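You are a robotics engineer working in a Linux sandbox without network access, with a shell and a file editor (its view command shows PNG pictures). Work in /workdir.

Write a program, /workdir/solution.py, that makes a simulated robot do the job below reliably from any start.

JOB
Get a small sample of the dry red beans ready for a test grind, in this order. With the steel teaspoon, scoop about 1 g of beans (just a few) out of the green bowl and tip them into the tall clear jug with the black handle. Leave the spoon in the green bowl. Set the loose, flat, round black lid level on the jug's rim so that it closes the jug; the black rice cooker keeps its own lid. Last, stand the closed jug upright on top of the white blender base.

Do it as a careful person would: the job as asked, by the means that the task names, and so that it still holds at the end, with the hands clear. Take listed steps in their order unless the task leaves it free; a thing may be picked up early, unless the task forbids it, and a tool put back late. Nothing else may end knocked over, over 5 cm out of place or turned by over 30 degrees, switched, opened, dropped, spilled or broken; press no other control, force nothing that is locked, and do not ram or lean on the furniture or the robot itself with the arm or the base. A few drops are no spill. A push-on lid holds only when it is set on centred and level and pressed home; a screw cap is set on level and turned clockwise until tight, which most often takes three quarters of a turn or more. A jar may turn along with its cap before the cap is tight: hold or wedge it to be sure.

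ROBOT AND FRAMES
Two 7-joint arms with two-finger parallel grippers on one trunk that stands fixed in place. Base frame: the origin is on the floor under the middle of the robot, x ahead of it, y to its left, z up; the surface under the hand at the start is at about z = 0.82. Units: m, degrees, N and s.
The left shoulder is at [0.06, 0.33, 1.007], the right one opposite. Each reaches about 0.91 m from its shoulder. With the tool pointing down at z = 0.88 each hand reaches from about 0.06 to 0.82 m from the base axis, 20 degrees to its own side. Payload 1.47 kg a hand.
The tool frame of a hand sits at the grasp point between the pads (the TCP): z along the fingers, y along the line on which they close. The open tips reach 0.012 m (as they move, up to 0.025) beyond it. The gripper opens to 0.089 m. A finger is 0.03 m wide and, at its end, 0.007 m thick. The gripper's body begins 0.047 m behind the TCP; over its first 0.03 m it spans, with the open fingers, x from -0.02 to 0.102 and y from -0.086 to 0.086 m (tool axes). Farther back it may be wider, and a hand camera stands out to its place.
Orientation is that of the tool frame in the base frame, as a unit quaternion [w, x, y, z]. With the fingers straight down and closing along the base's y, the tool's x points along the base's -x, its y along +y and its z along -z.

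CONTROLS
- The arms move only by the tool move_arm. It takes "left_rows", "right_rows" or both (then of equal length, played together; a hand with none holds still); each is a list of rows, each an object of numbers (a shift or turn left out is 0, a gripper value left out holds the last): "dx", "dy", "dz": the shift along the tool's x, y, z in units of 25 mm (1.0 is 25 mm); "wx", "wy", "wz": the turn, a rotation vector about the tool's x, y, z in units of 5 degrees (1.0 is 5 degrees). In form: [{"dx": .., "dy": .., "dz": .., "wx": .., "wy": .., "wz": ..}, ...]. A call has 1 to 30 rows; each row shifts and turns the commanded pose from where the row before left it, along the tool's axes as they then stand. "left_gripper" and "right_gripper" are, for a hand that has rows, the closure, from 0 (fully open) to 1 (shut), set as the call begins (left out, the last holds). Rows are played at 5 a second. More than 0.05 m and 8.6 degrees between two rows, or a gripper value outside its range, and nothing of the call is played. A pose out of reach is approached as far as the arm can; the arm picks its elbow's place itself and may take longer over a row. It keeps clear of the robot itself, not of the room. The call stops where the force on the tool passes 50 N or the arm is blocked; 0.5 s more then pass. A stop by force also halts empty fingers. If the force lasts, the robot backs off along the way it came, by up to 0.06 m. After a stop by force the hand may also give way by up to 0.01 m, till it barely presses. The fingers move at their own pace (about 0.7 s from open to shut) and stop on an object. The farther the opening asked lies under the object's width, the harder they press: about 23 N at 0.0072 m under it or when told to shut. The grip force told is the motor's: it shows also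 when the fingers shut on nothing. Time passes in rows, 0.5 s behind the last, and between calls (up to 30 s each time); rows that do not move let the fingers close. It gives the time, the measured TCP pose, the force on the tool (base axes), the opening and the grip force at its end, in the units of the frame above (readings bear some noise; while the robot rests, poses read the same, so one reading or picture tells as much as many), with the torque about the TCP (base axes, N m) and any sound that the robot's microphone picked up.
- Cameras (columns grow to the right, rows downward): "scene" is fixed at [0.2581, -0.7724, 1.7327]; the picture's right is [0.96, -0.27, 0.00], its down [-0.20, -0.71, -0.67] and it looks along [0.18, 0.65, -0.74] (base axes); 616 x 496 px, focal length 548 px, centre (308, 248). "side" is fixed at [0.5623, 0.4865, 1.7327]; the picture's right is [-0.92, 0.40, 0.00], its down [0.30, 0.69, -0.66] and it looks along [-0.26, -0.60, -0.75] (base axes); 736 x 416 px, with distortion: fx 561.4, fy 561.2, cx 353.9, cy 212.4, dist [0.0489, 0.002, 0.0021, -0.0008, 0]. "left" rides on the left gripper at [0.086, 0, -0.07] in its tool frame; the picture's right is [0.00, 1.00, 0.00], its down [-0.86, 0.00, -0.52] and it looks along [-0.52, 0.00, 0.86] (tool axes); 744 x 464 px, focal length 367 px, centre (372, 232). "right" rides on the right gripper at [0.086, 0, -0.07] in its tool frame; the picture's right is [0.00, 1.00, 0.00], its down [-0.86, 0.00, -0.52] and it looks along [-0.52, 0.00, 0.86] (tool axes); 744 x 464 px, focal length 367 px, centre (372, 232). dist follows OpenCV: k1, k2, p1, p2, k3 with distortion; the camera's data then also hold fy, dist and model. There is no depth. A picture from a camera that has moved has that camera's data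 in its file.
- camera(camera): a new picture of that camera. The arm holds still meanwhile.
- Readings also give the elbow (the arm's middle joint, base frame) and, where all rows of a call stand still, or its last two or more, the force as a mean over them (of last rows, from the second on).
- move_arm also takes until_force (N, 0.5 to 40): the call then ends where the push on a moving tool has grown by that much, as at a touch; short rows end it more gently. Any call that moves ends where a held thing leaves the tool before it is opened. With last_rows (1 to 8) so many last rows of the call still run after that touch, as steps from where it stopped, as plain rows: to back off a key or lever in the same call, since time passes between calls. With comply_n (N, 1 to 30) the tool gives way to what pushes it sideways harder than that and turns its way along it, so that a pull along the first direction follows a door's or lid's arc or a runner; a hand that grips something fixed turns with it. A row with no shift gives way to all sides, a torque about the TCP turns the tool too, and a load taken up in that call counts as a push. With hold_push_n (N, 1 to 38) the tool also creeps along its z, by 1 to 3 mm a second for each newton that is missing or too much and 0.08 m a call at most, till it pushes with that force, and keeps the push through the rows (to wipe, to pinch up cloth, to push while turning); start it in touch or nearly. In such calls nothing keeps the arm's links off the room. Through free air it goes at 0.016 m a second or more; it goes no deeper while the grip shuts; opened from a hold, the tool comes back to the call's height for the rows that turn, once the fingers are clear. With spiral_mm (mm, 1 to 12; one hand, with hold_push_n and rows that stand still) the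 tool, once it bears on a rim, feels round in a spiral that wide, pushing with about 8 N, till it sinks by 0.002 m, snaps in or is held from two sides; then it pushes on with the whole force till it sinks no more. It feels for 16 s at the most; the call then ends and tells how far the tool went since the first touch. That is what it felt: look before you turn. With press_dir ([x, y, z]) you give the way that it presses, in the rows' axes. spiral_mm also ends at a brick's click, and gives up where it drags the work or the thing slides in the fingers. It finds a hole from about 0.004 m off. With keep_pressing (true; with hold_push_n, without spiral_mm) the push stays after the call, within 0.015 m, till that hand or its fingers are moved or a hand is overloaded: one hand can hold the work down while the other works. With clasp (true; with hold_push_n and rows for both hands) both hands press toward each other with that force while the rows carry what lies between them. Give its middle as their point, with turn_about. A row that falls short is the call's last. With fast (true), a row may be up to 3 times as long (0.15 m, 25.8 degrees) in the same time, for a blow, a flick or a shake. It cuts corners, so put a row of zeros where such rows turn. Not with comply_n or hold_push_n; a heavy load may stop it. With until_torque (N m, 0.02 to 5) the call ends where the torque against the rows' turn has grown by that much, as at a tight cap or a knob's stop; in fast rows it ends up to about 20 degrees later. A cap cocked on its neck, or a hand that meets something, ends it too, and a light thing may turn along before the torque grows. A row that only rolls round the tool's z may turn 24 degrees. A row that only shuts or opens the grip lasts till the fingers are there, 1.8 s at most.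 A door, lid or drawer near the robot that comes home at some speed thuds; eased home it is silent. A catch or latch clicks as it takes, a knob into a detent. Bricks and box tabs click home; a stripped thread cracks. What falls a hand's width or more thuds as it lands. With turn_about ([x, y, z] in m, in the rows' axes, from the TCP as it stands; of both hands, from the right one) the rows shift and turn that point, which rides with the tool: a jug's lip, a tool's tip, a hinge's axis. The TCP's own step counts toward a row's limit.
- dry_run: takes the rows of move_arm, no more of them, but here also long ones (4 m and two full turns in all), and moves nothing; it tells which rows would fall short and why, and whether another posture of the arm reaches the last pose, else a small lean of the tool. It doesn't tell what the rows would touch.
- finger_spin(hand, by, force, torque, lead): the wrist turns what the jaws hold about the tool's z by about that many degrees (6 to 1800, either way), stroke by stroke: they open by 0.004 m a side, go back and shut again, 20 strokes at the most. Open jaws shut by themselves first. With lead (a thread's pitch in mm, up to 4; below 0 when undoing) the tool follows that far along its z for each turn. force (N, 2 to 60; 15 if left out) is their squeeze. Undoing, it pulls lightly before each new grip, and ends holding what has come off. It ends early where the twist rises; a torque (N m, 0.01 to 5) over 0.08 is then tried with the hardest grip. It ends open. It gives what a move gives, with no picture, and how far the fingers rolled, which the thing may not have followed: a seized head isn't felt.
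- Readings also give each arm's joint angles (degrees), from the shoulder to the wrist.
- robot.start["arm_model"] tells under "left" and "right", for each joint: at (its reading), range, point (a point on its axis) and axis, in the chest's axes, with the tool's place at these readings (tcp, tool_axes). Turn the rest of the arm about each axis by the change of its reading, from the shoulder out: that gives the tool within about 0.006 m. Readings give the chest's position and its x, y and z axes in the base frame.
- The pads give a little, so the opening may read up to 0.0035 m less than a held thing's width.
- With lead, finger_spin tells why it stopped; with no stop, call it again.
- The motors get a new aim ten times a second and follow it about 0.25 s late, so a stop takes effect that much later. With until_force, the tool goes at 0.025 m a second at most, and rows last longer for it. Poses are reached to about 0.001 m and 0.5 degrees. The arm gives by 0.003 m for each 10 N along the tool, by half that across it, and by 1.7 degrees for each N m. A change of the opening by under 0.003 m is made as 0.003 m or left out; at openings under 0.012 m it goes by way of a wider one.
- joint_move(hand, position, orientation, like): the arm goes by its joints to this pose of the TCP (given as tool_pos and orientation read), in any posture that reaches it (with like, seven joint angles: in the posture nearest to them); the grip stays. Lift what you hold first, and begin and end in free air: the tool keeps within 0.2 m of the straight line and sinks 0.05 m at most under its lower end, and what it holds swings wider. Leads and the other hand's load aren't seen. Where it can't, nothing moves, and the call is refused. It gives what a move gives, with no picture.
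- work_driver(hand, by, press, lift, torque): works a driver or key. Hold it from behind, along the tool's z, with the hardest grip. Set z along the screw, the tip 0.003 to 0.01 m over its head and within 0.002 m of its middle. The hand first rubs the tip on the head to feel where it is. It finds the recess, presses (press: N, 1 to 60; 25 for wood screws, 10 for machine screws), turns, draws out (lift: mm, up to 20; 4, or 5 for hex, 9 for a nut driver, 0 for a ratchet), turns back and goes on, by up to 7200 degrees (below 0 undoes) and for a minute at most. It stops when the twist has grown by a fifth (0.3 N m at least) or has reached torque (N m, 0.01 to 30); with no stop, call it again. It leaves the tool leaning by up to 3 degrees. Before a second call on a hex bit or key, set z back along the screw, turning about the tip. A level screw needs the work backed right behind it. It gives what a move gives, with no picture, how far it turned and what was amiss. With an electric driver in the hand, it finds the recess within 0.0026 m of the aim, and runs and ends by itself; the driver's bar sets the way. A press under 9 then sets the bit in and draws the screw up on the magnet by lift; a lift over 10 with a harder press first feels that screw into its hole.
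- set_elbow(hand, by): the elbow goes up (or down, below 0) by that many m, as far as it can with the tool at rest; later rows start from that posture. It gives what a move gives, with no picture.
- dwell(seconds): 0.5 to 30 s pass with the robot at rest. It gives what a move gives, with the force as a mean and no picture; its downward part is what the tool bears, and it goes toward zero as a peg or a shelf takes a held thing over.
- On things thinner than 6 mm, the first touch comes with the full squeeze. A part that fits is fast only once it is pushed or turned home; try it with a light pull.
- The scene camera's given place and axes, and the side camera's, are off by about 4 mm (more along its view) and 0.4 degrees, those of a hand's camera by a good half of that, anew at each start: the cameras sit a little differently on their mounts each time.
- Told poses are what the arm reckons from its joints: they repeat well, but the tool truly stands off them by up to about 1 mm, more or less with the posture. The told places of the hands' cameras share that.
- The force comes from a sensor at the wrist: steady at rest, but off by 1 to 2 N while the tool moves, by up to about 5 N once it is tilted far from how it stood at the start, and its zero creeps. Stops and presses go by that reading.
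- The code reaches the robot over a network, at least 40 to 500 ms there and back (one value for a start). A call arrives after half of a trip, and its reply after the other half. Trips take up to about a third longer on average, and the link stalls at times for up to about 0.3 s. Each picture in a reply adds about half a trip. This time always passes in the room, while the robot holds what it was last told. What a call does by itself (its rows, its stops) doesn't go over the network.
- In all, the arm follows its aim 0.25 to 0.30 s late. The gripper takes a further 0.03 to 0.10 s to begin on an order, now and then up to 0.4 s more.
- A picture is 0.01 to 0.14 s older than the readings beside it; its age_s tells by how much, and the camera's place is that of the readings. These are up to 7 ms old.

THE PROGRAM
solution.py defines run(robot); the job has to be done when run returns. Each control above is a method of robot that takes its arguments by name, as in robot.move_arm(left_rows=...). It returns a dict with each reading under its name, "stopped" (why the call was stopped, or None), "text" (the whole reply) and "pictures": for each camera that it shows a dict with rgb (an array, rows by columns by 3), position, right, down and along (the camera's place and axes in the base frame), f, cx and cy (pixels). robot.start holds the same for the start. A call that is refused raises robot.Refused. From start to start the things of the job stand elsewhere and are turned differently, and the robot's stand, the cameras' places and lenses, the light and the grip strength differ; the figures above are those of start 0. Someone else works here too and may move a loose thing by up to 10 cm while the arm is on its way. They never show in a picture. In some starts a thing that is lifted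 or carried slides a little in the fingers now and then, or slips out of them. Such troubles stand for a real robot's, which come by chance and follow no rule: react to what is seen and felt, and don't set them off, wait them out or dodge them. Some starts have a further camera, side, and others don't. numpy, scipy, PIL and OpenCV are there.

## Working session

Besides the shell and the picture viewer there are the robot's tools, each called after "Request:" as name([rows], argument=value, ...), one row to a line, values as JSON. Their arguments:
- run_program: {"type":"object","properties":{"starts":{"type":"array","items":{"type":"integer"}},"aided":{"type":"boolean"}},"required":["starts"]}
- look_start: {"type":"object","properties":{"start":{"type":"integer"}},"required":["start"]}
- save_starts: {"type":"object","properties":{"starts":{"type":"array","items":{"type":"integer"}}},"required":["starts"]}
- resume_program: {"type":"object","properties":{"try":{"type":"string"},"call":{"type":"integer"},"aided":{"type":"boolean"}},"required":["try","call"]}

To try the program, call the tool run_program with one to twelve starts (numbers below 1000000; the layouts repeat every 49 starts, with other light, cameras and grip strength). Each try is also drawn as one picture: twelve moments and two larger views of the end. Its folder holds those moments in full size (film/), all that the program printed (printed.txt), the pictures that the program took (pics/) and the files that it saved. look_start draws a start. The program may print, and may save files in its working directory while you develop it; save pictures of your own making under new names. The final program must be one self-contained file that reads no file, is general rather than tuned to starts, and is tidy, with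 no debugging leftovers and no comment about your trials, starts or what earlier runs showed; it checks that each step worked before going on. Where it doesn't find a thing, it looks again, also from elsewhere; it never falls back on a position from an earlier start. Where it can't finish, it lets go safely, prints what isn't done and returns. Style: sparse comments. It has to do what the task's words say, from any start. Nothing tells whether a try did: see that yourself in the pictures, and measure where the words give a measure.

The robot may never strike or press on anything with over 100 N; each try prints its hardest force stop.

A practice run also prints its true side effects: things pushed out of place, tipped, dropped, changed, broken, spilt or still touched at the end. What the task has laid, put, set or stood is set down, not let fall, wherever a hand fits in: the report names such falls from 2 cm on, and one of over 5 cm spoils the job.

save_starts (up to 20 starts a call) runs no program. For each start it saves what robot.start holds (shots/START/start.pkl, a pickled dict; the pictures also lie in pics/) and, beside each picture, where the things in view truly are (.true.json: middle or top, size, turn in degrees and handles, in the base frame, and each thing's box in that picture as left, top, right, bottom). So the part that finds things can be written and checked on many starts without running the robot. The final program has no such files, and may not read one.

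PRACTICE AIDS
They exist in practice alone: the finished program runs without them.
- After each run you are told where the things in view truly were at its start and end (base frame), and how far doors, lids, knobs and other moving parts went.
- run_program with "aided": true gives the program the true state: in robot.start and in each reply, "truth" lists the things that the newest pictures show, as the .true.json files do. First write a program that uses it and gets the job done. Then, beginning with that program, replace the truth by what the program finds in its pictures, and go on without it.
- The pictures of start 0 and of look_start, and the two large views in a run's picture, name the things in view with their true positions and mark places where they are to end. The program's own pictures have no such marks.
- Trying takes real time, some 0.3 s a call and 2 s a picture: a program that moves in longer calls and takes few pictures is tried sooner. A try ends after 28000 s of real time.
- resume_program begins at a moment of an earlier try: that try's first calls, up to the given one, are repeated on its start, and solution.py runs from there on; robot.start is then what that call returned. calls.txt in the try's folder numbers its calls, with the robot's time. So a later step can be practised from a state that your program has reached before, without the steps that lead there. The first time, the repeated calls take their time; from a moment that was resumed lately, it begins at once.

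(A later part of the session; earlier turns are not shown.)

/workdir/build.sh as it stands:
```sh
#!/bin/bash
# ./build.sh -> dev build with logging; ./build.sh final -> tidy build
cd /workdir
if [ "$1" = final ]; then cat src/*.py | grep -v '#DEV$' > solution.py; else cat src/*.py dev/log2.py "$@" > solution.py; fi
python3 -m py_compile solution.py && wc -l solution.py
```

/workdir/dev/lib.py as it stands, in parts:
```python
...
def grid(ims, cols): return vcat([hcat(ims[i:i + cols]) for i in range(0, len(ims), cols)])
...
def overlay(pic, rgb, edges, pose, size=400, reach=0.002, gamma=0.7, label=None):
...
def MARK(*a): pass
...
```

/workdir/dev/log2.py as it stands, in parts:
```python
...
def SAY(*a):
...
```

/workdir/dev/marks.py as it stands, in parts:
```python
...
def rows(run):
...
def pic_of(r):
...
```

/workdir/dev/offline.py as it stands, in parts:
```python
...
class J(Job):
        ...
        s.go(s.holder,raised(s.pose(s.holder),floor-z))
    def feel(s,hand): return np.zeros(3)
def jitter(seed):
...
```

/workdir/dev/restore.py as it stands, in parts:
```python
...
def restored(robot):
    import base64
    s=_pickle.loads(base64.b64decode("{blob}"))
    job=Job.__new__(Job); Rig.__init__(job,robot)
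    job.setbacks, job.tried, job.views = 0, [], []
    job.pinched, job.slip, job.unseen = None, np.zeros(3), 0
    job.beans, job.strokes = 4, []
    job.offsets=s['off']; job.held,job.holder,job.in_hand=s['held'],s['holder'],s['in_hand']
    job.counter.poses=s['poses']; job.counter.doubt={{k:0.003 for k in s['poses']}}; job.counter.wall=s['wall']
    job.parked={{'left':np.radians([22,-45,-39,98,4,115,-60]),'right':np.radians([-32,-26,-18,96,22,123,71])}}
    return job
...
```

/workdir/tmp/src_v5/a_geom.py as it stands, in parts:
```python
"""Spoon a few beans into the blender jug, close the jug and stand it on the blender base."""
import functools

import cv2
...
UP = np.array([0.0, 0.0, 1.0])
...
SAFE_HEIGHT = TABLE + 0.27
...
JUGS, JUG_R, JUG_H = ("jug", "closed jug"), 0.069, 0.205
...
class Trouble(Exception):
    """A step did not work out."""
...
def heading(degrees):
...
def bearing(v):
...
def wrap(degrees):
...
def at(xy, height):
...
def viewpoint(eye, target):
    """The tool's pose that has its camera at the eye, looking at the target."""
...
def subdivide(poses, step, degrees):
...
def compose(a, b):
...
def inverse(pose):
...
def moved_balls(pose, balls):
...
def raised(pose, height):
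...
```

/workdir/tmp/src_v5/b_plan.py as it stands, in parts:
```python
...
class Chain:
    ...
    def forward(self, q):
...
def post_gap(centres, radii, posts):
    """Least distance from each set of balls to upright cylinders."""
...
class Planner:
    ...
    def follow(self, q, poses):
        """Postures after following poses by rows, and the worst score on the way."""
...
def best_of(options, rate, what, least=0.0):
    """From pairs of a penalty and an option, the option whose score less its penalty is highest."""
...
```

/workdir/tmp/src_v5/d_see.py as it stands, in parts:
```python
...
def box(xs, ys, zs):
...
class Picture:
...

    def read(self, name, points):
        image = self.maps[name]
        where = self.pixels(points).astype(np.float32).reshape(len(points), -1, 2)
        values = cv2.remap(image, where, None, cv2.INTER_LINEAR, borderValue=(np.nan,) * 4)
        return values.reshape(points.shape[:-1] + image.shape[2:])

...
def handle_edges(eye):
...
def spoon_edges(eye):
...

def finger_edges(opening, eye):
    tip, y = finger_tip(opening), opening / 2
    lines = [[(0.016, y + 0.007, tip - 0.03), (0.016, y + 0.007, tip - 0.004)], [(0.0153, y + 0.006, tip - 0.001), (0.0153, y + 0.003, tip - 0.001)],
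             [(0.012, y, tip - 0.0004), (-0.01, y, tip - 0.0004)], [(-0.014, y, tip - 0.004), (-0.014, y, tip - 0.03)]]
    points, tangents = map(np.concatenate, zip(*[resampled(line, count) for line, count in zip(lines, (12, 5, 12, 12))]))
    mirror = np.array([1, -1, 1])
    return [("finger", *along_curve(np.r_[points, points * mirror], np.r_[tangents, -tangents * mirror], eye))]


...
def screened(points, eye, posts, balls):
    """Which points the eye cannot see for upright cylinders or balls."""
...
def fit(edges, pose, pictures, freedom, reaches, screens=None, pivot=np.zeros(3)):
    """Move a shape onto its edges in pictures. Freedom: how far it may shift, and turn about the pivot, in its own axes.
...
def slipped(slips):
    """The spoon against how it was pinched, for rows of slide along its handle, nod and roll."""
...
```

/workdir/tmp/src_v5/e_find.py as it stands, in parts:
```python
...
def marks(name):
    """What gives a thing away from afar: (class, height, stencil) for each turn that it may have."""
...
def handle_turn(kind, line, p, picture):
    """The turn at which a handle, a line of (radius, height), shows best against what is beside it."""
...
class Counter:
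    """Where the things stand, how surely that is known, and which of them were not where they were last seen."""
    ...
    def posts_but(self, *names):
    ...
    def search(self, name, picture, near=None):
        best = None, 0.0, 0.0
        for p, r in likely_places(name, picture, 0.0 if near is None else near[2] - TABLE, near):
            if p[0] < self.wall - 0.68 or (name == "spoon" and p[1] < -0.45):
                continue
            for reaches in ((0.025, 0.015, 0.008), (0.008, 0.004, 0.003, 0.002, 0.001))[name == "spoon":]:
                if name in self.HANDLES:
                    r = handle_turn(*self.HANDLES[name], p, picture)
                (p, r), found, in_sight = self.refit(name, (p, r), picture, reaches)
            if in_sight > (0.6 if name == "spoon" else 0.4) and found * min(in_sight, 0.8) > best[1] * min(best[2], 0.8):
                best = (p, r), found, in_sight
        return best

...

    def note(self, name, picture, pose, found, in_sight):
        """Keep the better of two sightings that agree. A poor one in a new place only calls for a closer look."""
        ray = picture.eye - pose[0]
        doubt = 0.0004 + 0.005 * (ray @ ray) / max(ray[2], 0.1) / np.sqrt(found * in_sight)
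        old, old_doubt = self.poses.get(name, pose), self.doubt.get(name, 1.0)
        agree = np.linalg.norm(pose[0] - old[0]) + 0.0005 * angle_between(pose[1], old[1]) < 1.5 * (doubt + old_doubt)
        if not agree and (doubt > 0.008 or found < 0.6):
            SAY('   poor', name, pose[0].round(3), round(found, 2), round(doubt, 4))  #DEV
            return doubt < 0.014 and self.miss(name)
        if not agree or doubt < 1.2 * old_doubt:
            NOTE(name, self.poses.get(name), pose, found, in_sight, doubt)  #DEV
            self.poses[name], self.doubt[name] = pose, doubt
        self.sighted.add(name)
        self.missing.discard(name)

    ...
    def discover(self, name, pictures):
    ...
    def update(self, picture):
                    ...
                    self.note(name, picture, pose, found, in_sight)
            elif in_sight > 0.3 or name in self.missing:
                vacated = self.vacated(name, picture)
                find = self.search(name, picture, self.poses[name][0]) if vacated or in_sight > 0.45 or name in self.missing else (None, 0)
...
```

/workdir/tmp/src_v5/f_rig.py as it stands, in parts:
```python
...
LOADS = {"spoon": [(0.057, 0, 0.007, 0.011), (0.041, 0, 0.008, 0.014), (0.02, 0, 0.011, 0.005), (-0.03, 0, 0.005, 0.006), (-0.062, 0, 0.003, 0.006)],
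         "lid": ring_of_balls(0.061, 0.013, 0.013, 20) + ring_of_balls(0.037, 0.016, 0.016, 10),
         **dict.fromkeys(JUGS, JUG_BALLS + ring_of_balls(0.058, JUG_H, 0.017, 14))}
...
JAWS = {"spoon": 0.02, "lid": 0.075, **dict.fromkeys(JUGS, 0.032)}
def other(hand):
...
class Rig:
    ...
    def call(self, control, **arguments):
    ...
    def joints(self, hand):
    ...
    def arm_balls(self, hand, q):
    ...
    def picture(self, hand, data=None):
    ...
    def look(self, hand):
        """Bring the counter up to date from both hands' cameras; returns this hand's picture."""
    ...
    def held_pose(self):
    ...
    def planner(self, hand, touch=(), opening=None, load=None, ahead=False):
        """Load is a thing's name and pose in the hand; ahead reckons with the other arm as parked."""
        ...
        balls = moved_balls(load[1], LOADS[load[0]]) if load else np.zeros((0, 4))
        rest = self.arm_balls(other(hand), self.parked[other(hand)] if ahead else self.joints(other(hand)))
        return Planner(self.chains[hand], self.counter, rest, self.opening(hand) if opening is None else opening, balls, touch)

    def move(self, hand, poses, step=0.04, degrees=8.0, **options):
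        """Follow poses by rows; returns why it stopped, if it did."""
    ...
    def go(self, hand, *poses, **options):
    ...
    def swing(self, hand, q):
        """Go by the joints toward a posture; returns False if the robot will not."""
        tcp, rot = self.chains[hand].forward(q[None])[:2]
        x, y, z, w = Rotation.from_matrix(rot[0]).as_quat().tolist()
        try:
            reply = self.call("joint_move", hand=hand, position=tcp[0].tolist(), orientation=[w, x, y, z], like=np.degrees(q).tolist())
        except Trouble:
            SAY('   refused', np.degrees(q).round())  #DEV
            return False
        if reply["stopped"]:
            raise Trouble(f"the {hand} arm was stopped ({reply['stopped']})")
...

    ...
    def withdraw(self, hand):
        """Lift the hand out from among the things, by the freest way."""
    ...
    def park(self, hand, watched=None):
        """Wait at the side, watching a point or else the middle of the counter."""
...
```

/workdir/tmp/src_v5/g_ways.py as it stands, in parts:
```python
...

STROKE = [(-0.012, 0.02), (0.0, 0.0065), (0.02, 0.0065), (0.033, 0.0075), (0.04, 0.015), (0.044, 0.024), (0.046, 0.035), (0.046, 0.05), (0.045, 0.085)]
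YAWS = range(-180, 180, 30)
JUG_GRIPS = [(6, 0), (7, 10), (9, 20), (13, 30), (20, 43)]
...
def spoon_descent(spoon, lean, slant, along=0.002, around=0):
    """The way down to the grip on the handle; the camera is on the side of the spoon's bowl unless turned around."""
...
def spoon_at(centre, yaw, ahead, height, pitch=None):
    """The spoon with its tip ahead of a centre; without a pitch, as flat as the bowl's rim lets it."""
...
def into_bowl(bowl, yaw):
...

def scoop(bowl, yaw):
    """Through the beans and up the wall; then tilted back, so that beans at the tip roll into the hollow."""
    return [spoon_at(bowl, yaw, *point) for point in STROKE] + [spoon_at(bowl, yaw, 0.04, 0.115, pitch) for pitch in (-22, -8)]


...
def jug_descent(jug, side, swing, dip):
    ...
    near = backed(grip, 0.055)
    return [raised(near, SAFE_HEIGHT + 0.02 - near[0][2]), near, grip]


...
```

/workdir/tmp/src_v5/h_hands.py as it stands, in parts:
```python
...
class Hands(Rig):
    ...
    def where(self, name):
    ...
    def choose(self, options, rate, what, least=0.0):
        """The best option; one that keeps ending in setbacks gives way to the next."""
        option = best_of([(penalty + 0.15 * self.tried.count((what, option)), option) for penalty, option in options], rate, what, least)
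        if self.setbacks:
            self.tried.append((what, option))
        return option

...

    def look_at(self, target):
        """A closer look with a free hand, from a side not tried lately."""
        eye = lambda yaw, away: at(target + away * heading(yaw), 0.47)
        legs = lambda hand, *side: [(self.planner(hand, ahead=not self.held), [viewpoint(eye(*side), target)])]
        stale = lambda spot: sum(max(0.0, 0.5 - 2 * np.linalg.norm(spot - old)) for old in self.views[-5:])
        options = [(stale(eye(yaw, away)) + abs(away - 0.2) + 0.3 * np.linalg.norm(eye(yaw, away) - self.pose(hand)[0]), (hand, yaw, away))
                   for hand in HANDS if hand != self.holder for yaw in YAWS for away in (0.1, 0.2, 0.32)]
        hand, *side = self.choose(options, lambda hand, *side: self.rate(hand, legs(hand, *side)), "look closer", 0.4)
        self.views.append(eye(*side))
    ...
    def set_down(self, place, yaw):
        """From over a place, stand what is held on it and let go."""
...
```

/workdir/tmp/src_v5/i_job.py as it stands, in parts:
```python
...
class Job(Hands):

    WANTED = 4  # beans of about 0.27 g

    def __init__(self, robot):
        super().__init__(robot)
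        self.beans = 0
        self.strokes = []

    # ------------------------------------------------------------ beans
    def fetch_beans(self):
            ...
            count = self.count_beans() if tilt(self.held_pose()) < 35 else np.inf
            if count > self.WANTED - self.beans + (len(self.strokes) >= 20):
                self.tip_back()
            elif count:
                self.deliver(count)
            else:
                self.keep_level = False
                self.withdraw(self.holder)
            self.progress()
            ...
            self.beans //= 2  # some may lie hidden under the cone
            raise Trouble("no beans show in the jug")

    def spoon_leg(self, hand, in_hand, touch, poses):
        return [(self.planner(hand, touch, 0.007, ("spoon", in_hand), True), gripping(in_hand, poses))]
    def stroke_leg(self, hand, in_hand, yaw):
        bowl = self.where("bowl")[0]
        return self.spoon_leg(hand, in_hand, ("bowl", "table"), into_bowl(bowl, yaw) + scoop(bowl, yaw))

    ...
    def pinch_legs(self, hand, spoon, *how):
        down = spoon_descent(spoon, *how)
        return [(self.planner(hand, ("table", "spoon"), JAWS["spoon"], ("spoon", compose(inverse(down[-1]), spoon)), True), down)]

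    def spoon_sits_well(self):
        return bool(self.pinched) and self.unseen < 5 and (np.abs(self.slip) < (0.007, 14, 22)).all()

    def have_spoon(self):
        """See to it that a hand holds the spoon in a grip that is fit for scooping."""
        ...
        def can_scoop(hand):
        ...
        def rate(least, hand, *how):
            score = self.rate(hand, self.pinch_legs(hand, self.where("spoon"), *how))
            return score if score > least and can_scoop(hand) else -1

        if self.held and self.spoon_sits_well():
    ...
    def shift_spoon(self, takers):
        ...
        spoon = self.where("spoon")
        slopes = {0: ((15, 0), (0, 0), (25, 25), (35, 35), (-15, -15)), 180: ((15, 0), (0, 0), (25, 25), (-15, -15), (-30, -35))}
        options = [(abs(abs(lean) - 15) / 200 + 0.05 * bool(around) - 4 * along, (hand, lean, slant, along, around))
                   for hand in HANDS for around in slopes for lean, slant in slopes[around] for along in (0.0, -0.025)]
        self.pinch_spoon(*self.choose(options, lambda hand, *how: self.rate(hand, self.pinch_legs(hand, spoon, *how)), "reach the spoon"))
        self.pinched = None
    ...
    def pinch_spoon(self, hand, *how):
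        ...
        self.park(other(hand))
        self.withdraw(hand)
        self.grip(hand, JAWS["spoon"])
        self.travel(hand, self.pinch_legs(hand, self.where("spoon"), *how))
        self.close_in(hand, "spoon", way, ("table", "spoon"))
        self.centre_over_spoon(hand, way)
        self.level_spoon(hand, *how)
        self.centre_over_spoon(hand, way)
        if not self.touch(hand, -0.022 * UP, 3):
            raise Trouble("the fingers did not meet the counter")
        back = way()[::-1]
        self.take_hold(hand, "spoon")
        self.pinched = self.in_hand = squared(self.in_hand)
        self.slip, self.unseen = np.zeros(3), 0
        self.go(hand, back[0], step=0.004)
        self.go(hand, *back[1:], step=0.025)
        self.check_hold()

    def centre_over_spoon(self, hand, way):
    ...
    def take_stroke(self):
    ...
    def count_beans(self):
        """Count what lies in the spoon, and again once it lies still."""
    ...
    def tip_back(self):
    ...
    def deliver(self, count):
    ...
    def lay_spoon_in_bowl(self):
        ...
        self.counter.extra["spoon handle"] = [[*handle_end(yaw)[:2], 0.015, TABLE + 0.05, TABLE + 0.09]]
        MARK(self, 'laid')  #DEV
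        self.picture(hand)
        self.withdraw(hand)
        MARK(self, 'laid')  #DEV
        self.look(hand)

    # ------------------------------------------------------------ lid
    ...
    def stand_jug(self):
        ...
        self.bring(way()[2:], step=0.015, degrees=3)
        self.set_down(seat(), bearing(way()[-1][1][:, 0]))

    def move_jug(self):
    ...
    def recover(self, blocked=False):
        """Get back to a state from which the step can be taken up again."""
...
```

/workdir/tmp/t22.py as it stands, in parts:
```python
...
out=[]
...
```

View /workdir/tmp/m.png

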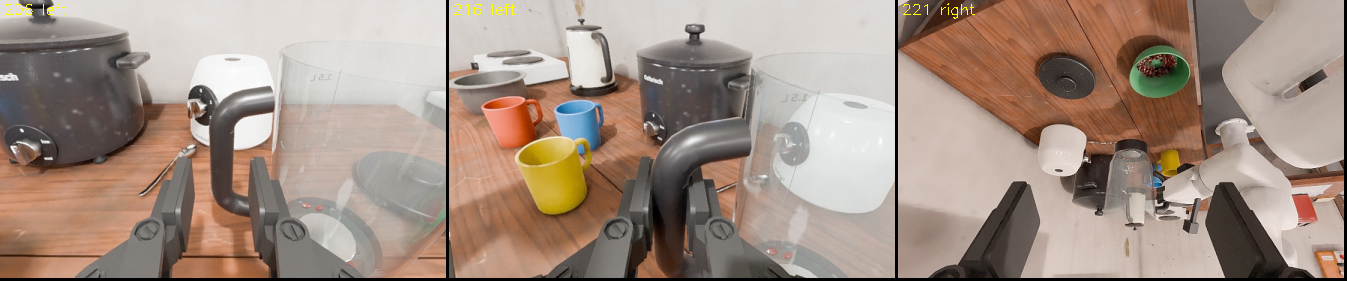

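```bash
cd /workdir && cat > tmp/t36.py <<'EOF'
exec(open('/workdir/dev/marks.py').read())
good,bad=[],[]
for run in ['025_start29','025_start12','025_start13','025_start5','025_start11']:
    R=rows(run); k=0
    for r in R[::(1 if '29' in run else 5)][:16]:
        name=[n for n in JUGS if n in r['poses']]
        t=r['truth'].get('blender jug')
        if not name or not t or r['held'] in JUGS: continue
        name=name[0]; pic,rgb=pic_of(r); c=Counter(); c.poses=dict(r['poses']); c.wall=0.85
        pose,found,ins=c.search(name,pic,c.poses[name][0])
        if not found: continue
        e=wrap(bearing(pose[1][:,0])-t['yaw'])
        _,f,s=fit(lambda eye:[("black",*handle_edges(eye))],pose,[pic],np.zeros(6),(0.002,),functools.partial(c.screens,name))
        (good if abs(e)<10 else bad).append((round(f,2),round(s,2)))
print('good',sorted(good)); print('bad',sorted(bad))
EOF
OMP_NUM_THREADS=1 python3 tmp/t36.py | sed 's/, /,/g'
```

```text
good [(0.63,1.0),(0.65,1.0),(0.67,1.0),(0.7,1.0),(0.77,1.0),(0.87,1.0),(0.87,1.0),(0.87,1.0),(0.88,1.0),(0.88,1.0),(0.9,1.0),(0.9,1.0),(0.92,0.6),(0.92,1.0),(0.93,1.0),(0.93,1.0),(0.95,1.0),(0.97,1.0),(0.98,1.0),(0.98,1.0),(1.0,1.0)]
bad [(0.0,1.0),(0.18,1.0),(0.2,0.9),(0.2,1.0),(0.2,1.0),(0.23,1.0),(0.23,1.0),(0.25,1.0),(0.25,1.0),(0.37,1.0),(0.38,1.0),(0.4,1.0),(0.58,1.0),(0.62,1.0),(0.63,1.0)]
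```

```bash
cd /workdir && cat > tmp/ed.py <<'EOF'
import sys
def sub(f, a, b, n=1):
    p='/workdir/src/'+f; s=open(p).read()
    assert s.count(a)==n, (f, a[:60], s.count(a))
    open(p,'w').write(s.replace(a,b))
EOF
cat > tmp/e1.py <<'EOF'
exec(open('/workdir/tmp/ed.py').read())
# A: the other hand's load
sub('f_rig.py', '''        rest = self.arm_balls(other(hand), self.parked[other(hand)] if ahead else self.joints(other(hand)))
''', '''        rest = self.arm_balls(other(hand), self.parked[other(hand)] if ahead else self.joints(other(hand)))
        if other(hand) == self.holder and not ahead:
            rest = np.r_[rest, moved_balls(self.held_pose(), LOADS[self.held])]
''')
# B: the jug's turn
sub('e_find.py', '''    def note(self, name, picture, pose, found, in_sight):
        """Keep the better of two sightings that agree. A poor one in a new place only calls for a closer look."""
        ray = picture.eye - pose[0]
        doubt = 0.0004 + 0.005 * (ray @ ray) / max(ray[2], 0.1) / np.sqrt(found * in_sight)
        old, old_doubt = self.poses.get(name, pose), self.doubt.get(name, 1.0)
''', '''    def clear_turn(self, name, pose, picture):
        """The jug's axes by its handle alone; None where the handle does not show clearly."""
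        for r in (pose[1], handle_turn(*self.HANDLES[name], pose[0], picture)):
            (_, r), found, in_sight = fit(lambda eye: [("black", *handle_edges(eye))], (pose[0], r), [picture], (0, 0, 0, 0, 0, 0.3),
                                          (0.008, 0.004, 0.002), functools.partial(self.screens, name))
            if found > 0.66 and in_sight > 0.5:
                return r
        return None

    def note(self, name, picture, pose, found, in_sight):
        """Keep the better of two sightings that agree. A poor one in a new place only calls for a closer look."""
        doubt = 0.0004 + picture.blur(pose[0]) / np.sqrt(found * in_sight)
        old, old_doubt = self.poses.get(name, pose), self.doubt.get(name, 1.0)
        if name in JUGS:
            r = self.clear_turn(name, pose, picture)
            pose = pose[0], old[1] if r is None else r
''')
sub('d_see.py', '''    def read(self, name, points):
''', '''    def blur(self, point):
        """How far off a place on the counter may be when it is told from this picture."""
        ray = self.eye - point
        return 0.005 * (ray @ ray) / max(ray[2], 0.1)

    def read(self, name, points):
''')
sub('e_find.py', '''            elif in_sight > 0.3 or name in self.missing:
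''', '''            elif name in self.missing or (in_sight > 0.3 and picture.blur(self.poses[name][0]) < (0.006 if name == "spoon" else 0.02)):
''')
sub('e_find.py', 'self.wall - 0.68 or', 'self.wall - 0.66 or')
# C: options that keep failing
sub('h_hands.py', '''        option = best_of([(penalty + 0.15 * self.tried.count((what, option)), option) for penalty, option in options], rate, what, least)
        if self.setbacks:
            self.tried.append((what, option))
''', '''        option = best_of([(penalty + 0.25 * self.tried.count((what, option[:3])), option) for penalty, option in options], rate, what, least)
        if self.setbacks:
            self.tried.append((what, option[:3]))
''')
# D: refused joint moves
sub('f_rig.py', '''        """Go by the joints toward a posture; returns False if the robot will not."""
        tcp, rot = self.chains[hand].forward(q[None])[:2]
        x, y, z, w = Rotation.from_matrix(rot[0]).as_quat().tolist()
        try:
            reply = self.call("joint_move", hand=hand, position=tcp[0].tolist(), orientation=[w, x, y, z], like=np.degrees(q).tolist())
        except Trouble:
            SAY('   refused', np.degrees(q).round())  #DEV
            return False
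''', '''        """Go by the joints toward a posture, or else part of that way by rows; returns False if neither can be done."""
        now = self.joints(hand)
        way = list(zip(*self.chains[hand].forward(np.linspace(now, q, 9))[:2]))
        x, y, z, w = Rotation.from_matrix(way[-1][1]).as_quat().tolist()
        try:
            reply = self.call("joint_move", hand=hand, position=way[-1][0].tolist(), orientation=[w, x, y, z], like=np.degrees(q).tolist())
        except Trouble:
            SAY('   refused', np.degrees(q).round())  #DEV
            if np.linalg.norm(way[4][0] - way[0][0]) > 0.02 and self.planner(hand).follow(now[None], way[:5])[1][0] > 0.4:
                self.go(hand, *way[1:5])
            return False
''')
sub('f_rig.py', 'Go by the joints toward a posture, or else part of that way by rows; returns False if neither can be done.', 'Go by the joints toward a posture. If the robot will not, go half of that way by rows where it is clear, and return False.')
# E: the jug on the base
sub('g_ways.py', 'raised(near, SAFE_HEIGHT + 0.02 - near[0][2])', 'raised(near, max(SAFE_HEIGHT + 0.02 - near[0][2], 0.04))')
EOF
python3 tmp/e1.py && ./build.sh
```

```text
1937 solution.py
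```

```bash
cd /workdir && cat > tmp/e2.py <<'EOF'
exec(open('/workdir/tmp/ed.py').read())
sub('a_geom.py', 'import functools\n', 'import contextlib\nimport functools\n')
sub('h_hands.py', '''    def look_at(self, target):
        """A closer look with a free hand, from a side not tried lately."""
        eye = lambda yaw, away: at(target + away * heading(yaw), 0.47)
        legs = lambda hand, *side: [(self.planner(hand, ahead=not self.held), [viewpoint(eye(*side), target)])]
        stale = lambda spot: sum(max(0.0, 0.5 - 2 * np.linalg.norm(spot - old)) for old in self.views[-5:])
        options = [(stale(eye(yaw, away)) + abs(away - 0.2) + 0.3 * np.linalg.norm(eye(yaw, away) - self.pose(hand)[0]), (hand, yaw, away))
                   for hand in HANDS if hand != self.holder for yaw in YAWS for away in (0.1, 0.2, 0.32)]
''', '''    def look_at(self, target, distances=(0.2, 0.1, 0.32)):
        """A closer look with a free hand, past the other arm and from a side not tried lately."""
        eye = lambda yaw, away: at(target + away * heading(yaw), 0.47)
        legs = lambda hand, *side: [(self.planner(hand, ahead=not self.held), [viewpoint(eye(*side), target)])]
        busy_arm = self.arm_balls(self.holder, self.joints(self.holder)) if self.held else []

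        def drawback(hand, spot):
            stale = sum(max(0.0, 0.5 - 2 * np.linalg.norm(spot - old)) for old in self.views[-5:])
            hidden = screened(target + box(*[(-0.05, 0.05)] * 3), spot, [], busy_arm).mean()
            return stale + hidden + 0.3 * np.linalg.norm(spot - self.pose(hand)[0])

        options = [(drawback(hand, eye(yaw, away)) + abs(away - distances[0]), (hand, yaw, away))
                   for hand in HANDS if hand != self.holder for yaw in YAWS for away in distances]
''')
sub('i_job.py', '''        self.set_down(seat(), bearing(way()[-1][1][:, 0]))
''', '''        with contextlib.suppress(Blocked):
            self.counter.doubt["base"] = max(self.counter.doubt["base"], 0.006)  # jug and base are best judged in one picture
            self.look_at(seat() + 0.1 * UP, (0.36, 0.44, 0.52))
        self.set_down(seat(), bearing(way()[-1][1][:, 0]))
        self.park(hand)
        self.counter.sighted.clear()
        self.look(hand)
''')
# F: how much the spoon may have slid
sub('i_job.py', '''    WANTED = 4  # beans of about 0.27 g
''', '''    WANTED = 4  # beans of about 0.27 g
    SCOOPING_SLIP, LAYING_SLIP = (0.012, 19, 22), (0.025, 32, 30)
''')
sub('i_job.py', '''    def spoon_sits_well(self):
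        return bool(self.pinched) and self.unseen < 5 and (np.abs(self.slip) < (0.007, 14, 22)).all()
''', '''    def spoon_sits_well(self):
        limits = self.LAYING_SLIP if self.beans_done else self.SCOOPING_SLIP
        return bool(self.pinched) and self.unseen < 5 and (np.abs(self.slip - (0, 4, 0)) < limits).all()
''')
sub('i_job.py', '''        self.beans = 0
        self.strokes = []
''', '''        self.beans, self.beans_done = 0, False
        self.strokes = []
''')
sub('i_job.py', '''            raise Trouble("no beans show in the jug")
''', '''            raise Trouble("no beans show in the jug")
        self.beans_done = True
''')
# G: a hemmed-in spoon
sub('i_job.py', '''        down = spoon_descent(spoon, *how)
        return [(self.planner(hand, ("table", "spoon"), JAWS["spoon"], ("spoon", compose(inverse(down[-1]), spoon)), True), down)]
''', '''        return [(self.planner(hand, ("table", "spoon"), JAWS["spoon"], (), True), spoon_descent(spoon, *how))]

    def snag(self, spoon, *how):
        """How deep the spoon would brush other things on its way up."""
        way = np.array([p for p, _ in subdivide(spoon_descent(spoon, *how), 0.01, 90)])
        balls = moved_balls(spoon, LOADS["spoon"])
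        return max(0.0, -post_gap(balls[:, :3] + (way - way[-1])[:, None], balls[:, 3], self.counter.posts_but("spoon")).min())
''')
sub('i_job.py', '''            return score if score > least and can_scoop(hand) else -1
''', '''            return score if score > least and not self.snag(self.where("spoon"), *how) and can_scoop(hand) else -1
''')
sub('i_job.py', '''        slopes = {0: ((15, 0), (0, 0), (25, 25), (35, 35), (-15, -15)), 180: ((15, 0), (0, 0), (25, 25), (-15, -15), (-30, -35))}
        options = [(abs(abs(lean) - 15) / 200 + 0.05 * bool(around) - 4 * along, (hand, lean, slant, along, around))
                   for hand in HANDS for around in slopes for lean, slant in slopes[around] for along in (0.0, -0.025)]
''', '''        slopes = ((15, 0), (0, 0), (25, 25), (35, 35), (25, 55), (-15, -15), (-30, -35), (-25, -55))
        ways = [(lean, slant, along, around) for lean, slant in slopes for along in (0.0, -0.025, -0.045) for around in (0, 180)]
        options = [(abs(abs(lean) - 15) / 200 + abs(slant) / 400 + 0.05 * bool(around) - 4 * along + 40 * self.snag(spoon, lean, slant, along, around),
                    (hand, lean, slant, along, around)) for hand in HANDS for lean, slant, along, around in ways]
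''')
EOF
python3 tmp/e2.py && ./build.sh && cat > tmp/t37.py <<'EOF'
exec(open('/workdir/dev/marks.py').read())
ims=[]
for run in sys.argv[1:]:
    for r in rows(run):
        if r['mark']!='laid': continue
        pic,rgb=pic_of(r); t=r['truth'].get('teaspoon'); b=r['poses']['bowl'][0]
        if not t: continue
        yaw=round(t['yaw']/30)*30; out=[]
        for d in (0,90,180):
            pose=spoon_at(b,yaw+d,0.03,0.006,31)
            E=lambda eye:[('any',P[P[:,0]<0.02],N[P[:,0]<0.02]) for _,P,N in spoon_edges(eye)]
            p,f,s=fit(E,pose,[pic],(0.005,0.005,0.001,0,0.02,0.1),(0.008,0.004,0.002,0.001)); out.append((round(f,2),round(s,2)))
            if d==0: ims.append(overlay(pic,rgb,E,p,220,label=run[4:]+' '+str(r['n'])))
        print(run,r['n'],r['cam'],t['centre'],t['yaw'],t['tilt'],out)
cv2.imwrite('tmp/m.png',grid(ims,6))
EOF
OMP_NUM_THREADS=1 python3 tmp/t37.py 025_start{5,10,11,12,13,14,15,16,27}
```

```text
1959 solution.py
025_start5 140 right [0.417, -0.178, 0.864] 150.0 33 [(1.0, 1.0), (0.43, 1.0), (0.75, 0.72)]
025_start5 142 right [0.417, -0.178, 0.864] 150.0 33 [(1.0, 1.0), (0.45, 1.0), (0.95, 0.28)]
025_start10 142 left [0.295, 0.013, 0.864] -60.0 32 [(1.0, 1.0), (0.3, 1.0), (0.81, 0.7)]
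025_start10 144 left [0.295, 0.013, 0.864] -60.0 32 [(1.0, 1.0), (0.3, 1.0), (0.0, 0.0)]
025_start11 80 left [0.321, -0.167, 0.864] 0.0 32 [(1.0, 1.0), (0.37, 1.0), (0.91, 0.66)]
025_start11 82 left [0.321, -0.167, 0.864] 0.0 32 [(0.99, 1.0), (0.48, 1.0), (0.0, 0.0)]
025_start12 117 left [0.34, -0.111, 0.864] -30.0 33 [(1.0, 1.0), (0.37, 1.0), (0.64, 0.7)]
025_start12 119 left [0.34, -0.111, 0.864] -30.0 33 [(1.0, 1.0), (0.43, 1.0), (1.0, 0.21)]
025_start13 82 left [0.358, 0.102, 0.865] 0.0 33 [(1.0, 1.0), (0.37, 1.0), (0.71, 0.73)]
025_start13 84 left [0.358, 0.102, 0.865] 0.0 33 [(0.93, 1.0), (0.42, 0.85), (0.0, 0.0)]
025_start14 350 right [0.511, -0.184, 0.865] 90.0 33 [(1.0, 1.0), (0.4, 1.0), (0.74, 0.75)]
025_start14 352 right [0.511, -0.184, 0.865] 90.0 33 [(1.0, 1.0), (0.55, 1.0), (0.5, 0.12)]
025_start15 136 left [0.36, -0.077, 0.864] 1.0 32 [(1.0, 1.0), (0.33, 1.0), (0.72, 0.69)]
025_start15 138 left [0.36, -0.077, 0.864] 1.0 32 [(1.0, 1.0), (0.39, 1.0), (1.0, 0.21)]
025_start16 629 right [0.411, -0.023, 0.864] 1.0 32 [(0.99, 1.0), (0.33, 1.0), (0.82, 0.67)]
025_start16 631 right [0.411, -0.023, 0.864] 1.0 32 [(1.0, 1.0), (0.45, 1.0), (1.0, 0.34)]
025_start27 349 right [0.302, -0.044, 0.864] 1.0 33 [(0.99, 1.0), (0.39, 1.0), (0.84, 0.75)]
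025_start27 351 right [0.302, -0.044, 0.864] 1.0 33 [(1.0, 1.0), (0.3, 1.0), (0.0, 0.0)]
```

View /workdir/tmp/m.png

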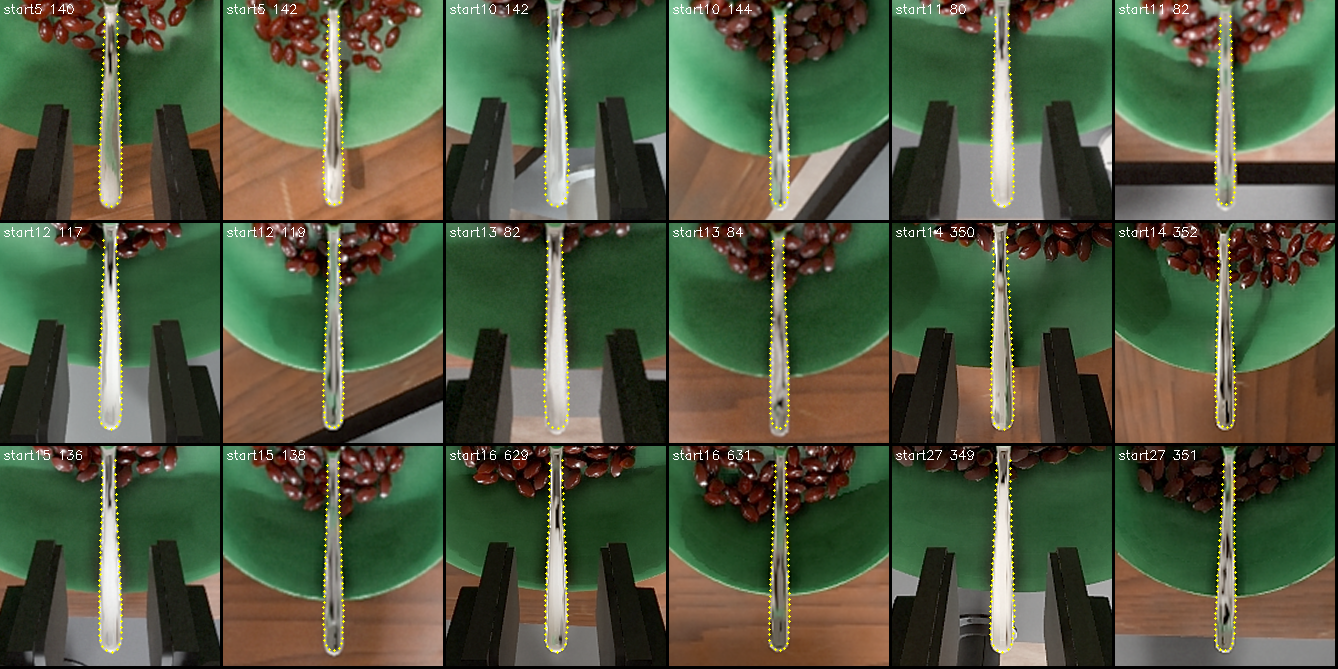

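```bash
cd /workdir && cat > tmp/e3.py <<'EOF'
exec(open('/workdir/tmp/ed.py').read())
sub('d_see.py', '''def finger_edges(opening, eye):
''', '''def spoon_handle_edges(eye):
    (_, points, normals), = spoon_edges(eye)
    return [("any", points[points[:, 0] < 0.02], normals[points[:, 0] < 0.02])]


def finger_edges(opening, eye):
''')
sub('i_job.py', '''        MARK(self, 'laid')  #DEV
        self.picture(hand)
        self.withdraw(hand)
        MARK(self, 'laid')  #DEV
        self.look(hand)
''', '''        self.withdraw(hand)
        self.check_spoon_in_bowl(hand, yaw)

    def check_spoon_in_bowl(self, hand, yaw):
        for look in (lambda: self.look(hand), lambda: self.look_at(self.where("bowl")[0])):
            MARK(self, 'laid')  #DEV
            picture = look()
            resting = spoon_at(self.where("bowl")[0], yaw, 0.03, 0.006, 31)
            _, found, in_sight = fit(spoon_handle_edges, resting, [picture], (0.005, 0.005, 0.001, 0, 0.02, 0.1), (0.008, 0.004, 0.002, 0.001))
            SAY('   rests', round(found, 2), round(in_sight, 2))  #DEV
            if found * in_sight > 0.7:
                return
        self.counter.discover("spoon", [picture])
        if "spoon" in self.counter.poses:
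            raise Trouble("the spoon lies beside the bowl")
        print("The spoon was let go in the bowl, but does not show clearly there.")
''')
sub('g_ways.py', '''STROKE = [(-0.012, 0.02), (0.0, 0.0065), (0.02, 0.0065), (0.033, 0.0075), (0.04, 0.015), (0.044, 0.024), (0.046, 0.035), (0.046, 0.05), (0.045, 0.085)]
''', '''# The tip's way through the bowl: how far ahead of the middle, how high, and how much nearer the wall for a keen stroke.
STROKE = [(-0.012, 0.02, 0), (0.0, 0.0065, 0), (0.02, 0.0065, 0), (0.033, 0.0075, 0), (0.04, 0.015, 0.003),
          (0.044, 0.024, 0.007), (0.046, 0.035, 0.01), (0.046, 0.05, 0.008), (0.045, 0.085, 0)]
''')
sub('g_ways.py', '''def scoop(bowl, yaw):''', '''def scoop(bowl, yaw, keen=0.0):''')
sub('g_ways.py', '''    return [spoon_at(bowl, yaw, *point) for point in STROKE] + [spoon_at''', '''    stroke = [spoon_at(bowl, yaw, ahead + keen * more, height) for ahead, height, more in STROKE]
    return stroke + [spoon_at''')
sub('i_job.py', 'into_bowl(bowl, yaw) + scoop(bowl, yaw))', 'into_bowl(bowl, yaw) + scoop(bowl, yaw, self.keen))')
sub('i_job.py', '''        self.strokes = []
''', '''        self.strokes, self.keen = [], 0.0
''')
sub('i_job.py', '''                self.tip_back()
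            elif count:
                self.deliver(count)
            else:
                self.keep_level = False
''', '''                self.keen = max(self.keen - 0.3, 0.0)
                self.tip_back()
            elif count:
                self.deliver(count)
            else:
                self.keen, self.keep_level = min(self.keen + 0.4, 1.0), False
''')
EOF
python3 tmp/e3.py && sed -i 's/job.beans, job.strokes = 4, \[\]/job.beans, job.strokes, job.keen, job.beans_done = 4, [], 0.0, False/' dev/restore.py && python3 dev/restore.py 025_start14 294 && cat > dev/e13.py <<'EOF'
def run(robot):
    job = restored(robot)
    job.parked['left'] = job.joints('left')
    job.slip = np.array([0, -6., 2]); job.pinched = compose(job.in_hand, inverse([p[0] for p in slipped(job.slip[None])]))
    job.strokes = [60]
    for keen in (0.5, 1, 0, 1, 0.5, 1, 0.5, 0):
        job.keen = keen
        try:
            job.have_spoon(); job.take_stroke(); n = job.count_beans()
            print(keen, job.strokes[-1], n, job.slip.round(3), job.where('bowl')[0].round(4))
            if n: job.tip_back()
            else: job.keep_level = False; job.withdraw(job.holder)
        except Trouble as t:
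            print('trouble', t); job.setbacks += 1; job.recover(isinstance(t, Blocked))
EOF
./build.sh tmp/state.py dev/e13.py
```

```text
294 spoon ['bowl', 'jug', 'lid', 'base', 'cooker', 'yellow', 'blue', 'red']
2005 solution.py
```

Request:
resume_program(try="025_start14", call=294, aided=true)

```text
start 14: the program ran to its end; ended at 876 s after 171 calls; force stops 0; side effects: teaspoon is still touched; picture: runs/027_start14/film.png
truly, at the start (base frame, m): teaspoon middle [0.297, 0.074, 0.827], turned -159.0 degrees; plastic bowl middle [0.509, -0.154, 0.85], turned 81.0 degrees; blender jug middle [0.492, 0.168, 0.923], turned -9.0 degrees; blender lid middle [0.275, -0.34, 0.839], turned 23.0 degrees; blender middle [0.719, 0.047, 0.895], turned 98.0 degrees; plastic mug middle [0.412, 0.346, 0.868], turned 20.0 degrees
truly, at the end (base frame, m): teaspoon middle [0.549, -0.167, 1.068], turned 150.0 degrees; plastic bowl middle [0.507, -0.141, 0.85], turned 79.0 degrees; blender jug middle [0.492, 0.168, 0.923], turned -9.0 degrees; blender lid middle [0.275, -0.34, 0.839], turned 23.0 degrees; blender middle [0.719, 0.047, 0.895], turned 98.0 degrees; blender drive middle [0.719, 0.047, 0.966], turned to -0.0 degrees (shut 0.0, open 180.0); blender speed dial middle [0.811, 0.06, 0.905], turned to 0.0 degrees (shut 0.0, open 120.0); plastic mug middle [0.412, 0.606, 0.868], turned 20.0 degrees; plastic mug middle [0.412, 0.346, 0.868], turned 20.0 degrees; plastic mug middle [0.512, 0.476, 0.868], turned 20.0 degrees
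truly, parts that move: blender drive turns from 0 (shut) to 180 (open) degrees: -0 at the start, -0 to -0 on the way, -0 at the end; rice cooker heat dial turns from 210 (shut) to 0 (open) degrees: 210 at the start, 210 to 210 on the way, 210 at the end; blender speed dial turns from 0 (shut) to 120 (open) degrees: 0 at the start, 0 to 0 on the way, 0 at the end
0.5 90 1 [ 0. -7.  0.] [ 0.5107 -0.1538  0.82  ]
1 120 0 [ 0.  -7.5  1. ] [ 0.5105 -0.1542  0.82  ]
0 150 0 [ 0. -8.  0.] [ 0.5104 -0.1539  0.82  ]
1 -180 2 [ 1.0e-03 -6.5e+00  1.0e+00] [ 0.5107 -0.1538  0.82  ]
0.5 90 0 [-0. -9.  1.] [ 0.5106 -0.154   0.82  ]
1 60 1 [ 0.  -9.5  0. ] [ 0.5108 -0.1532  0.82  ]
0.5 120 0 [ 0. -8.  4.] [ 0.5111 -0.1521  0.82  ]
0 150 1 [ -0. -10.   1.] [ 0.507  -0.1428  0.82  ]
```

```bash
cd /workdir; cat tmp/t32.py | head -20; grep -E "n=(2[0-9]|30) " runs/027_start14/log.txt | sed -e 's/ q=.*//' -e 's/ z=\[[^]]*\]//' | cut -c1-150 | head -30; grep -n -E "camera|COUNT" runs/027_start14/log.txt | awk '{printf "%s ", ($2=="COUNT"? "\nC"$3$4 : $2 substr($4,1,1))}'
```

```text
exec(open('/workdir/dev/marks.py').read())
# bowl close-ups: RUN N...
ims=[]
for a in sys.argv[1:]:
    run,ns=a.split(':'); R={r['n']:r for r in rows(run)}
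    for n in map(int,ns.split(',')):
        r=R[max(k for k in R if k<=n and R[k]['cam']==R[k]['holder'])]; pic,rgb=pic_of(r); b=r['poses']['bowl'][0]+0.02*UP
        ims.append(crop(rgb,pic.pixels(b[None])[0],0.075*pic.f/np.linalg.norm(pic.eye-b),size=250,label=f"{run[-7:]} {r['n']}"))
cv2.imwrite('tmp/m.png',grid(ims,5))
  [12] 577.7 move_ r n=28  p=[0.5106, -0.1834, 0.9264] w=0.0068/24.7 F=[-0.1, -0.2, -0.8] T=[0.04, 0.0, 0.0]
  [36] 620.6 move_ r n=29  p=[0.5264, -0.1809, 0.9264] w=0.0068/23.6 F=[0.3, -0.2, -0.9] T=[0.05, 0.07, 0.01]
  [54] 653.8 move_ r n=27  p=[0.5365, -0.1698, 0.9255] w=0.0068/24.4 F=[0.8, -0.2, -0.9] T=[0.05, 0.15, 0.02]
  [73] 690.7 move_ r n=29  p=[0.5414, -0.155, 0.9263] w=0.0068/23.9 F=[0.7, -0.5, -0.7] T=[0.08, 0.13, -0.03]
  [97] 736.4 move_ r n=28  p=[0.5101, -0.1835, 0.9269] w=0.0068/24.0 F=[0.1, 0.1, -0.6] T=[0.03, 0.05, 0.0]
  [116] 771.4 move_ r n=29  p=[0.4966, -0.1775, 0.9271] w=0.0068/24.0 F=[-0.2, -0.5, -0.8] T=[0.1, -0.03, 0.0]
  [140] 815.6 move_ r n=20  p=[0.5261, -0.1885, 0.8964] w=0.0068/24.5 F=[-0.4, -0.9, 0.7] T=[0.08, -0.12, 0.0]
  [159] 853.8 move_ r n=27  p=[0.5309, -0.1579, 0.9265] w=0.0068/24.1 F=[0.4, -0.2, -0.8] T=[0.05, 0.09, 0.0]
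[2]r [3]l [5]r [6]l [8]r [9]l [11]r [15]r [17]r 
C[1,1] [19]r [20]l [26]r [27]l [29]r [30]l [32]r [33]l [35]r [39]r [41]r 
C[0,0] [44]r [45]l [47]r [48]l [50]r [51]l [53]r [57]r [59]r 
C[0,0] [63]r [64]l [66]r [67]l [69]r [70]l [72]r [76]r [78]r 
C[2,2] [80]r [81]l [87]r [88]l [90]r [91]l [93]r [94]l [96]r [100]r [102]r 
C[0,0] [106]r [107]l [109]r [110]l [112]r [113]l [115]r [119]r [121]r 
C[1,1] [123]r [124]l [130]r [131]l [133]r [134]l [136]r [137]l [139]r [144]r [146]r 
C[0,0] [149]r [150]l [152]r [153]l [155]r [156]l [158]r [162]r [164]r 
C[1,1] [166]r [167]l 
```

```bash
cd /workdir && python3 tmp/t32.py 027_start14:8,15,32,39,50,57,69,76,93,100,112,119,136,144,155
```

```text
(no output)
```

View /workdir/tmp/m.png

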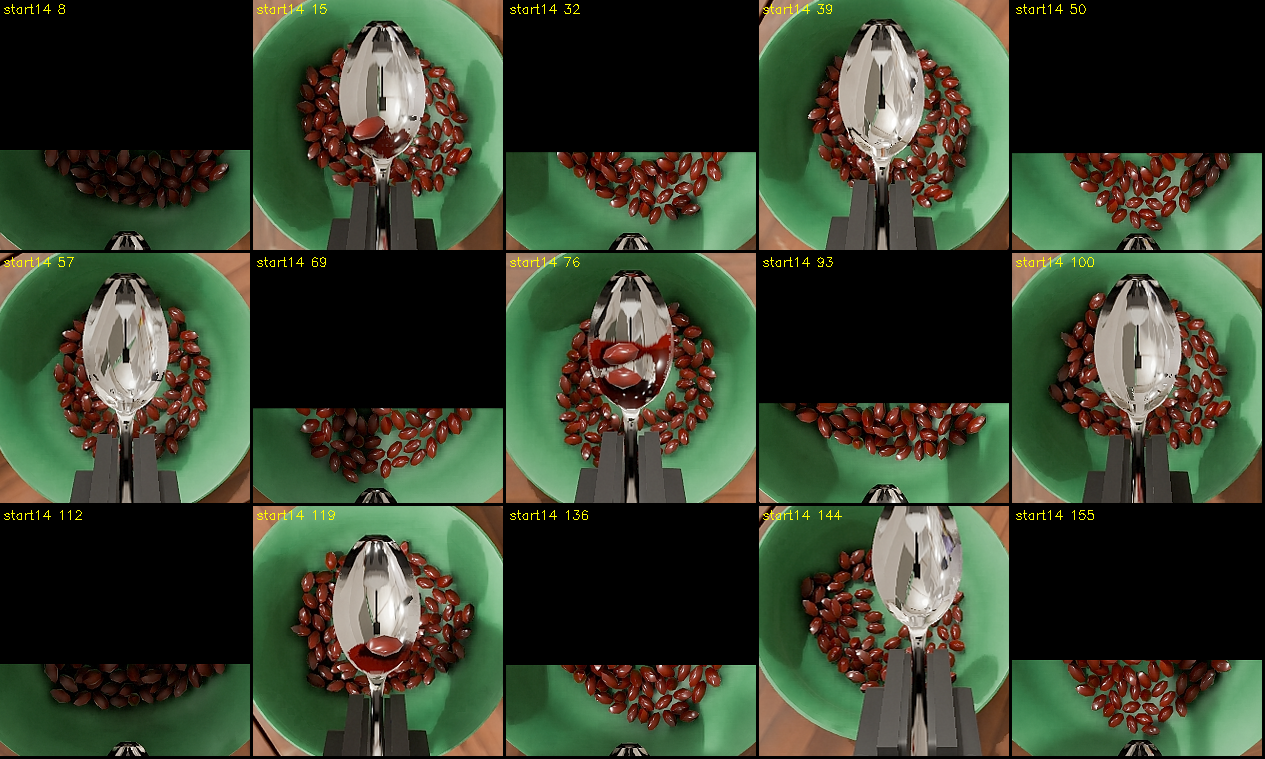

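```bash
cd /workdir && cat > tmp/e4.py <<'EOF'
exec(open('/workdir/tmp/ed.py').read())
sub('i_job.py', 'self.WANTED - self.beans + (len(self.strokes) >= 20)', 'self.WANTED - self.beans + (len(self.strokes) >= 12)')
EOF
python3 tmp/e4.py; sed -i 's/    def feel(s,hand): return np.zeros(3)/    def feel(s,hand): return np.zeros(3)\n    def check_spoon_in_bowl(s,*a): pass/' dev/offline.py
sed -i "s/        raise Trouble(f\"{control} was refused ({why})\") from None/&/" src/f_rig.py
export OMP_NUM_THREADS=1; (python3 dev/offline.py 17 18 19 20 21 22 27 > tmp/o1.txt 2>&1 &) ; ALL=1 python3 dev/offline.py 23 24 25 26 28 29 > tmp/o2.txt 2>&1; sleep 15; cut -c1-250 tmp/o1.txt; grep -o -E "^[0-9]+ [^ ]+ cpu[0-9]+|look[^ ]*|FAIL.*|\[.*\]" tmp/o2.txt | tr '\n' ' '
```

```text
17 ok cpu15
18 ok cpu16
19 ok cpu15 reac(L,15,0,-0.025,0)0.57
20 ok cpu22 take(L,135,-30,0)0.19
21 ok cpu23
22 ok cpu12
27 ok cpu15 reac(L,-15,-15,0.0,0)0.66 put(R,-1,6,0,0.19,0)0.11
23 ok cpu25 look(0,20)0.7 look(R,-150,0.36)0.67 24 ok cpu21 look(0,-20)0.7 look(R,-150,0.36)0.47 25 ok cpu9 look(0,-20)0.7 look(R,-120,0.44)0.57 26 ok cpu13 look(0,-20)0.7 look(L,150,0.44)0.5 28 ok cpu19 look(0,-20)0.7 look(L,150,0.44)0.44 29 ok cpu20 look(0,-20)0.7 look(L,150,0.44)0.53 
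```

```bash
cd /workdir && ./build.sh
```

```text
1979 solution.py
```

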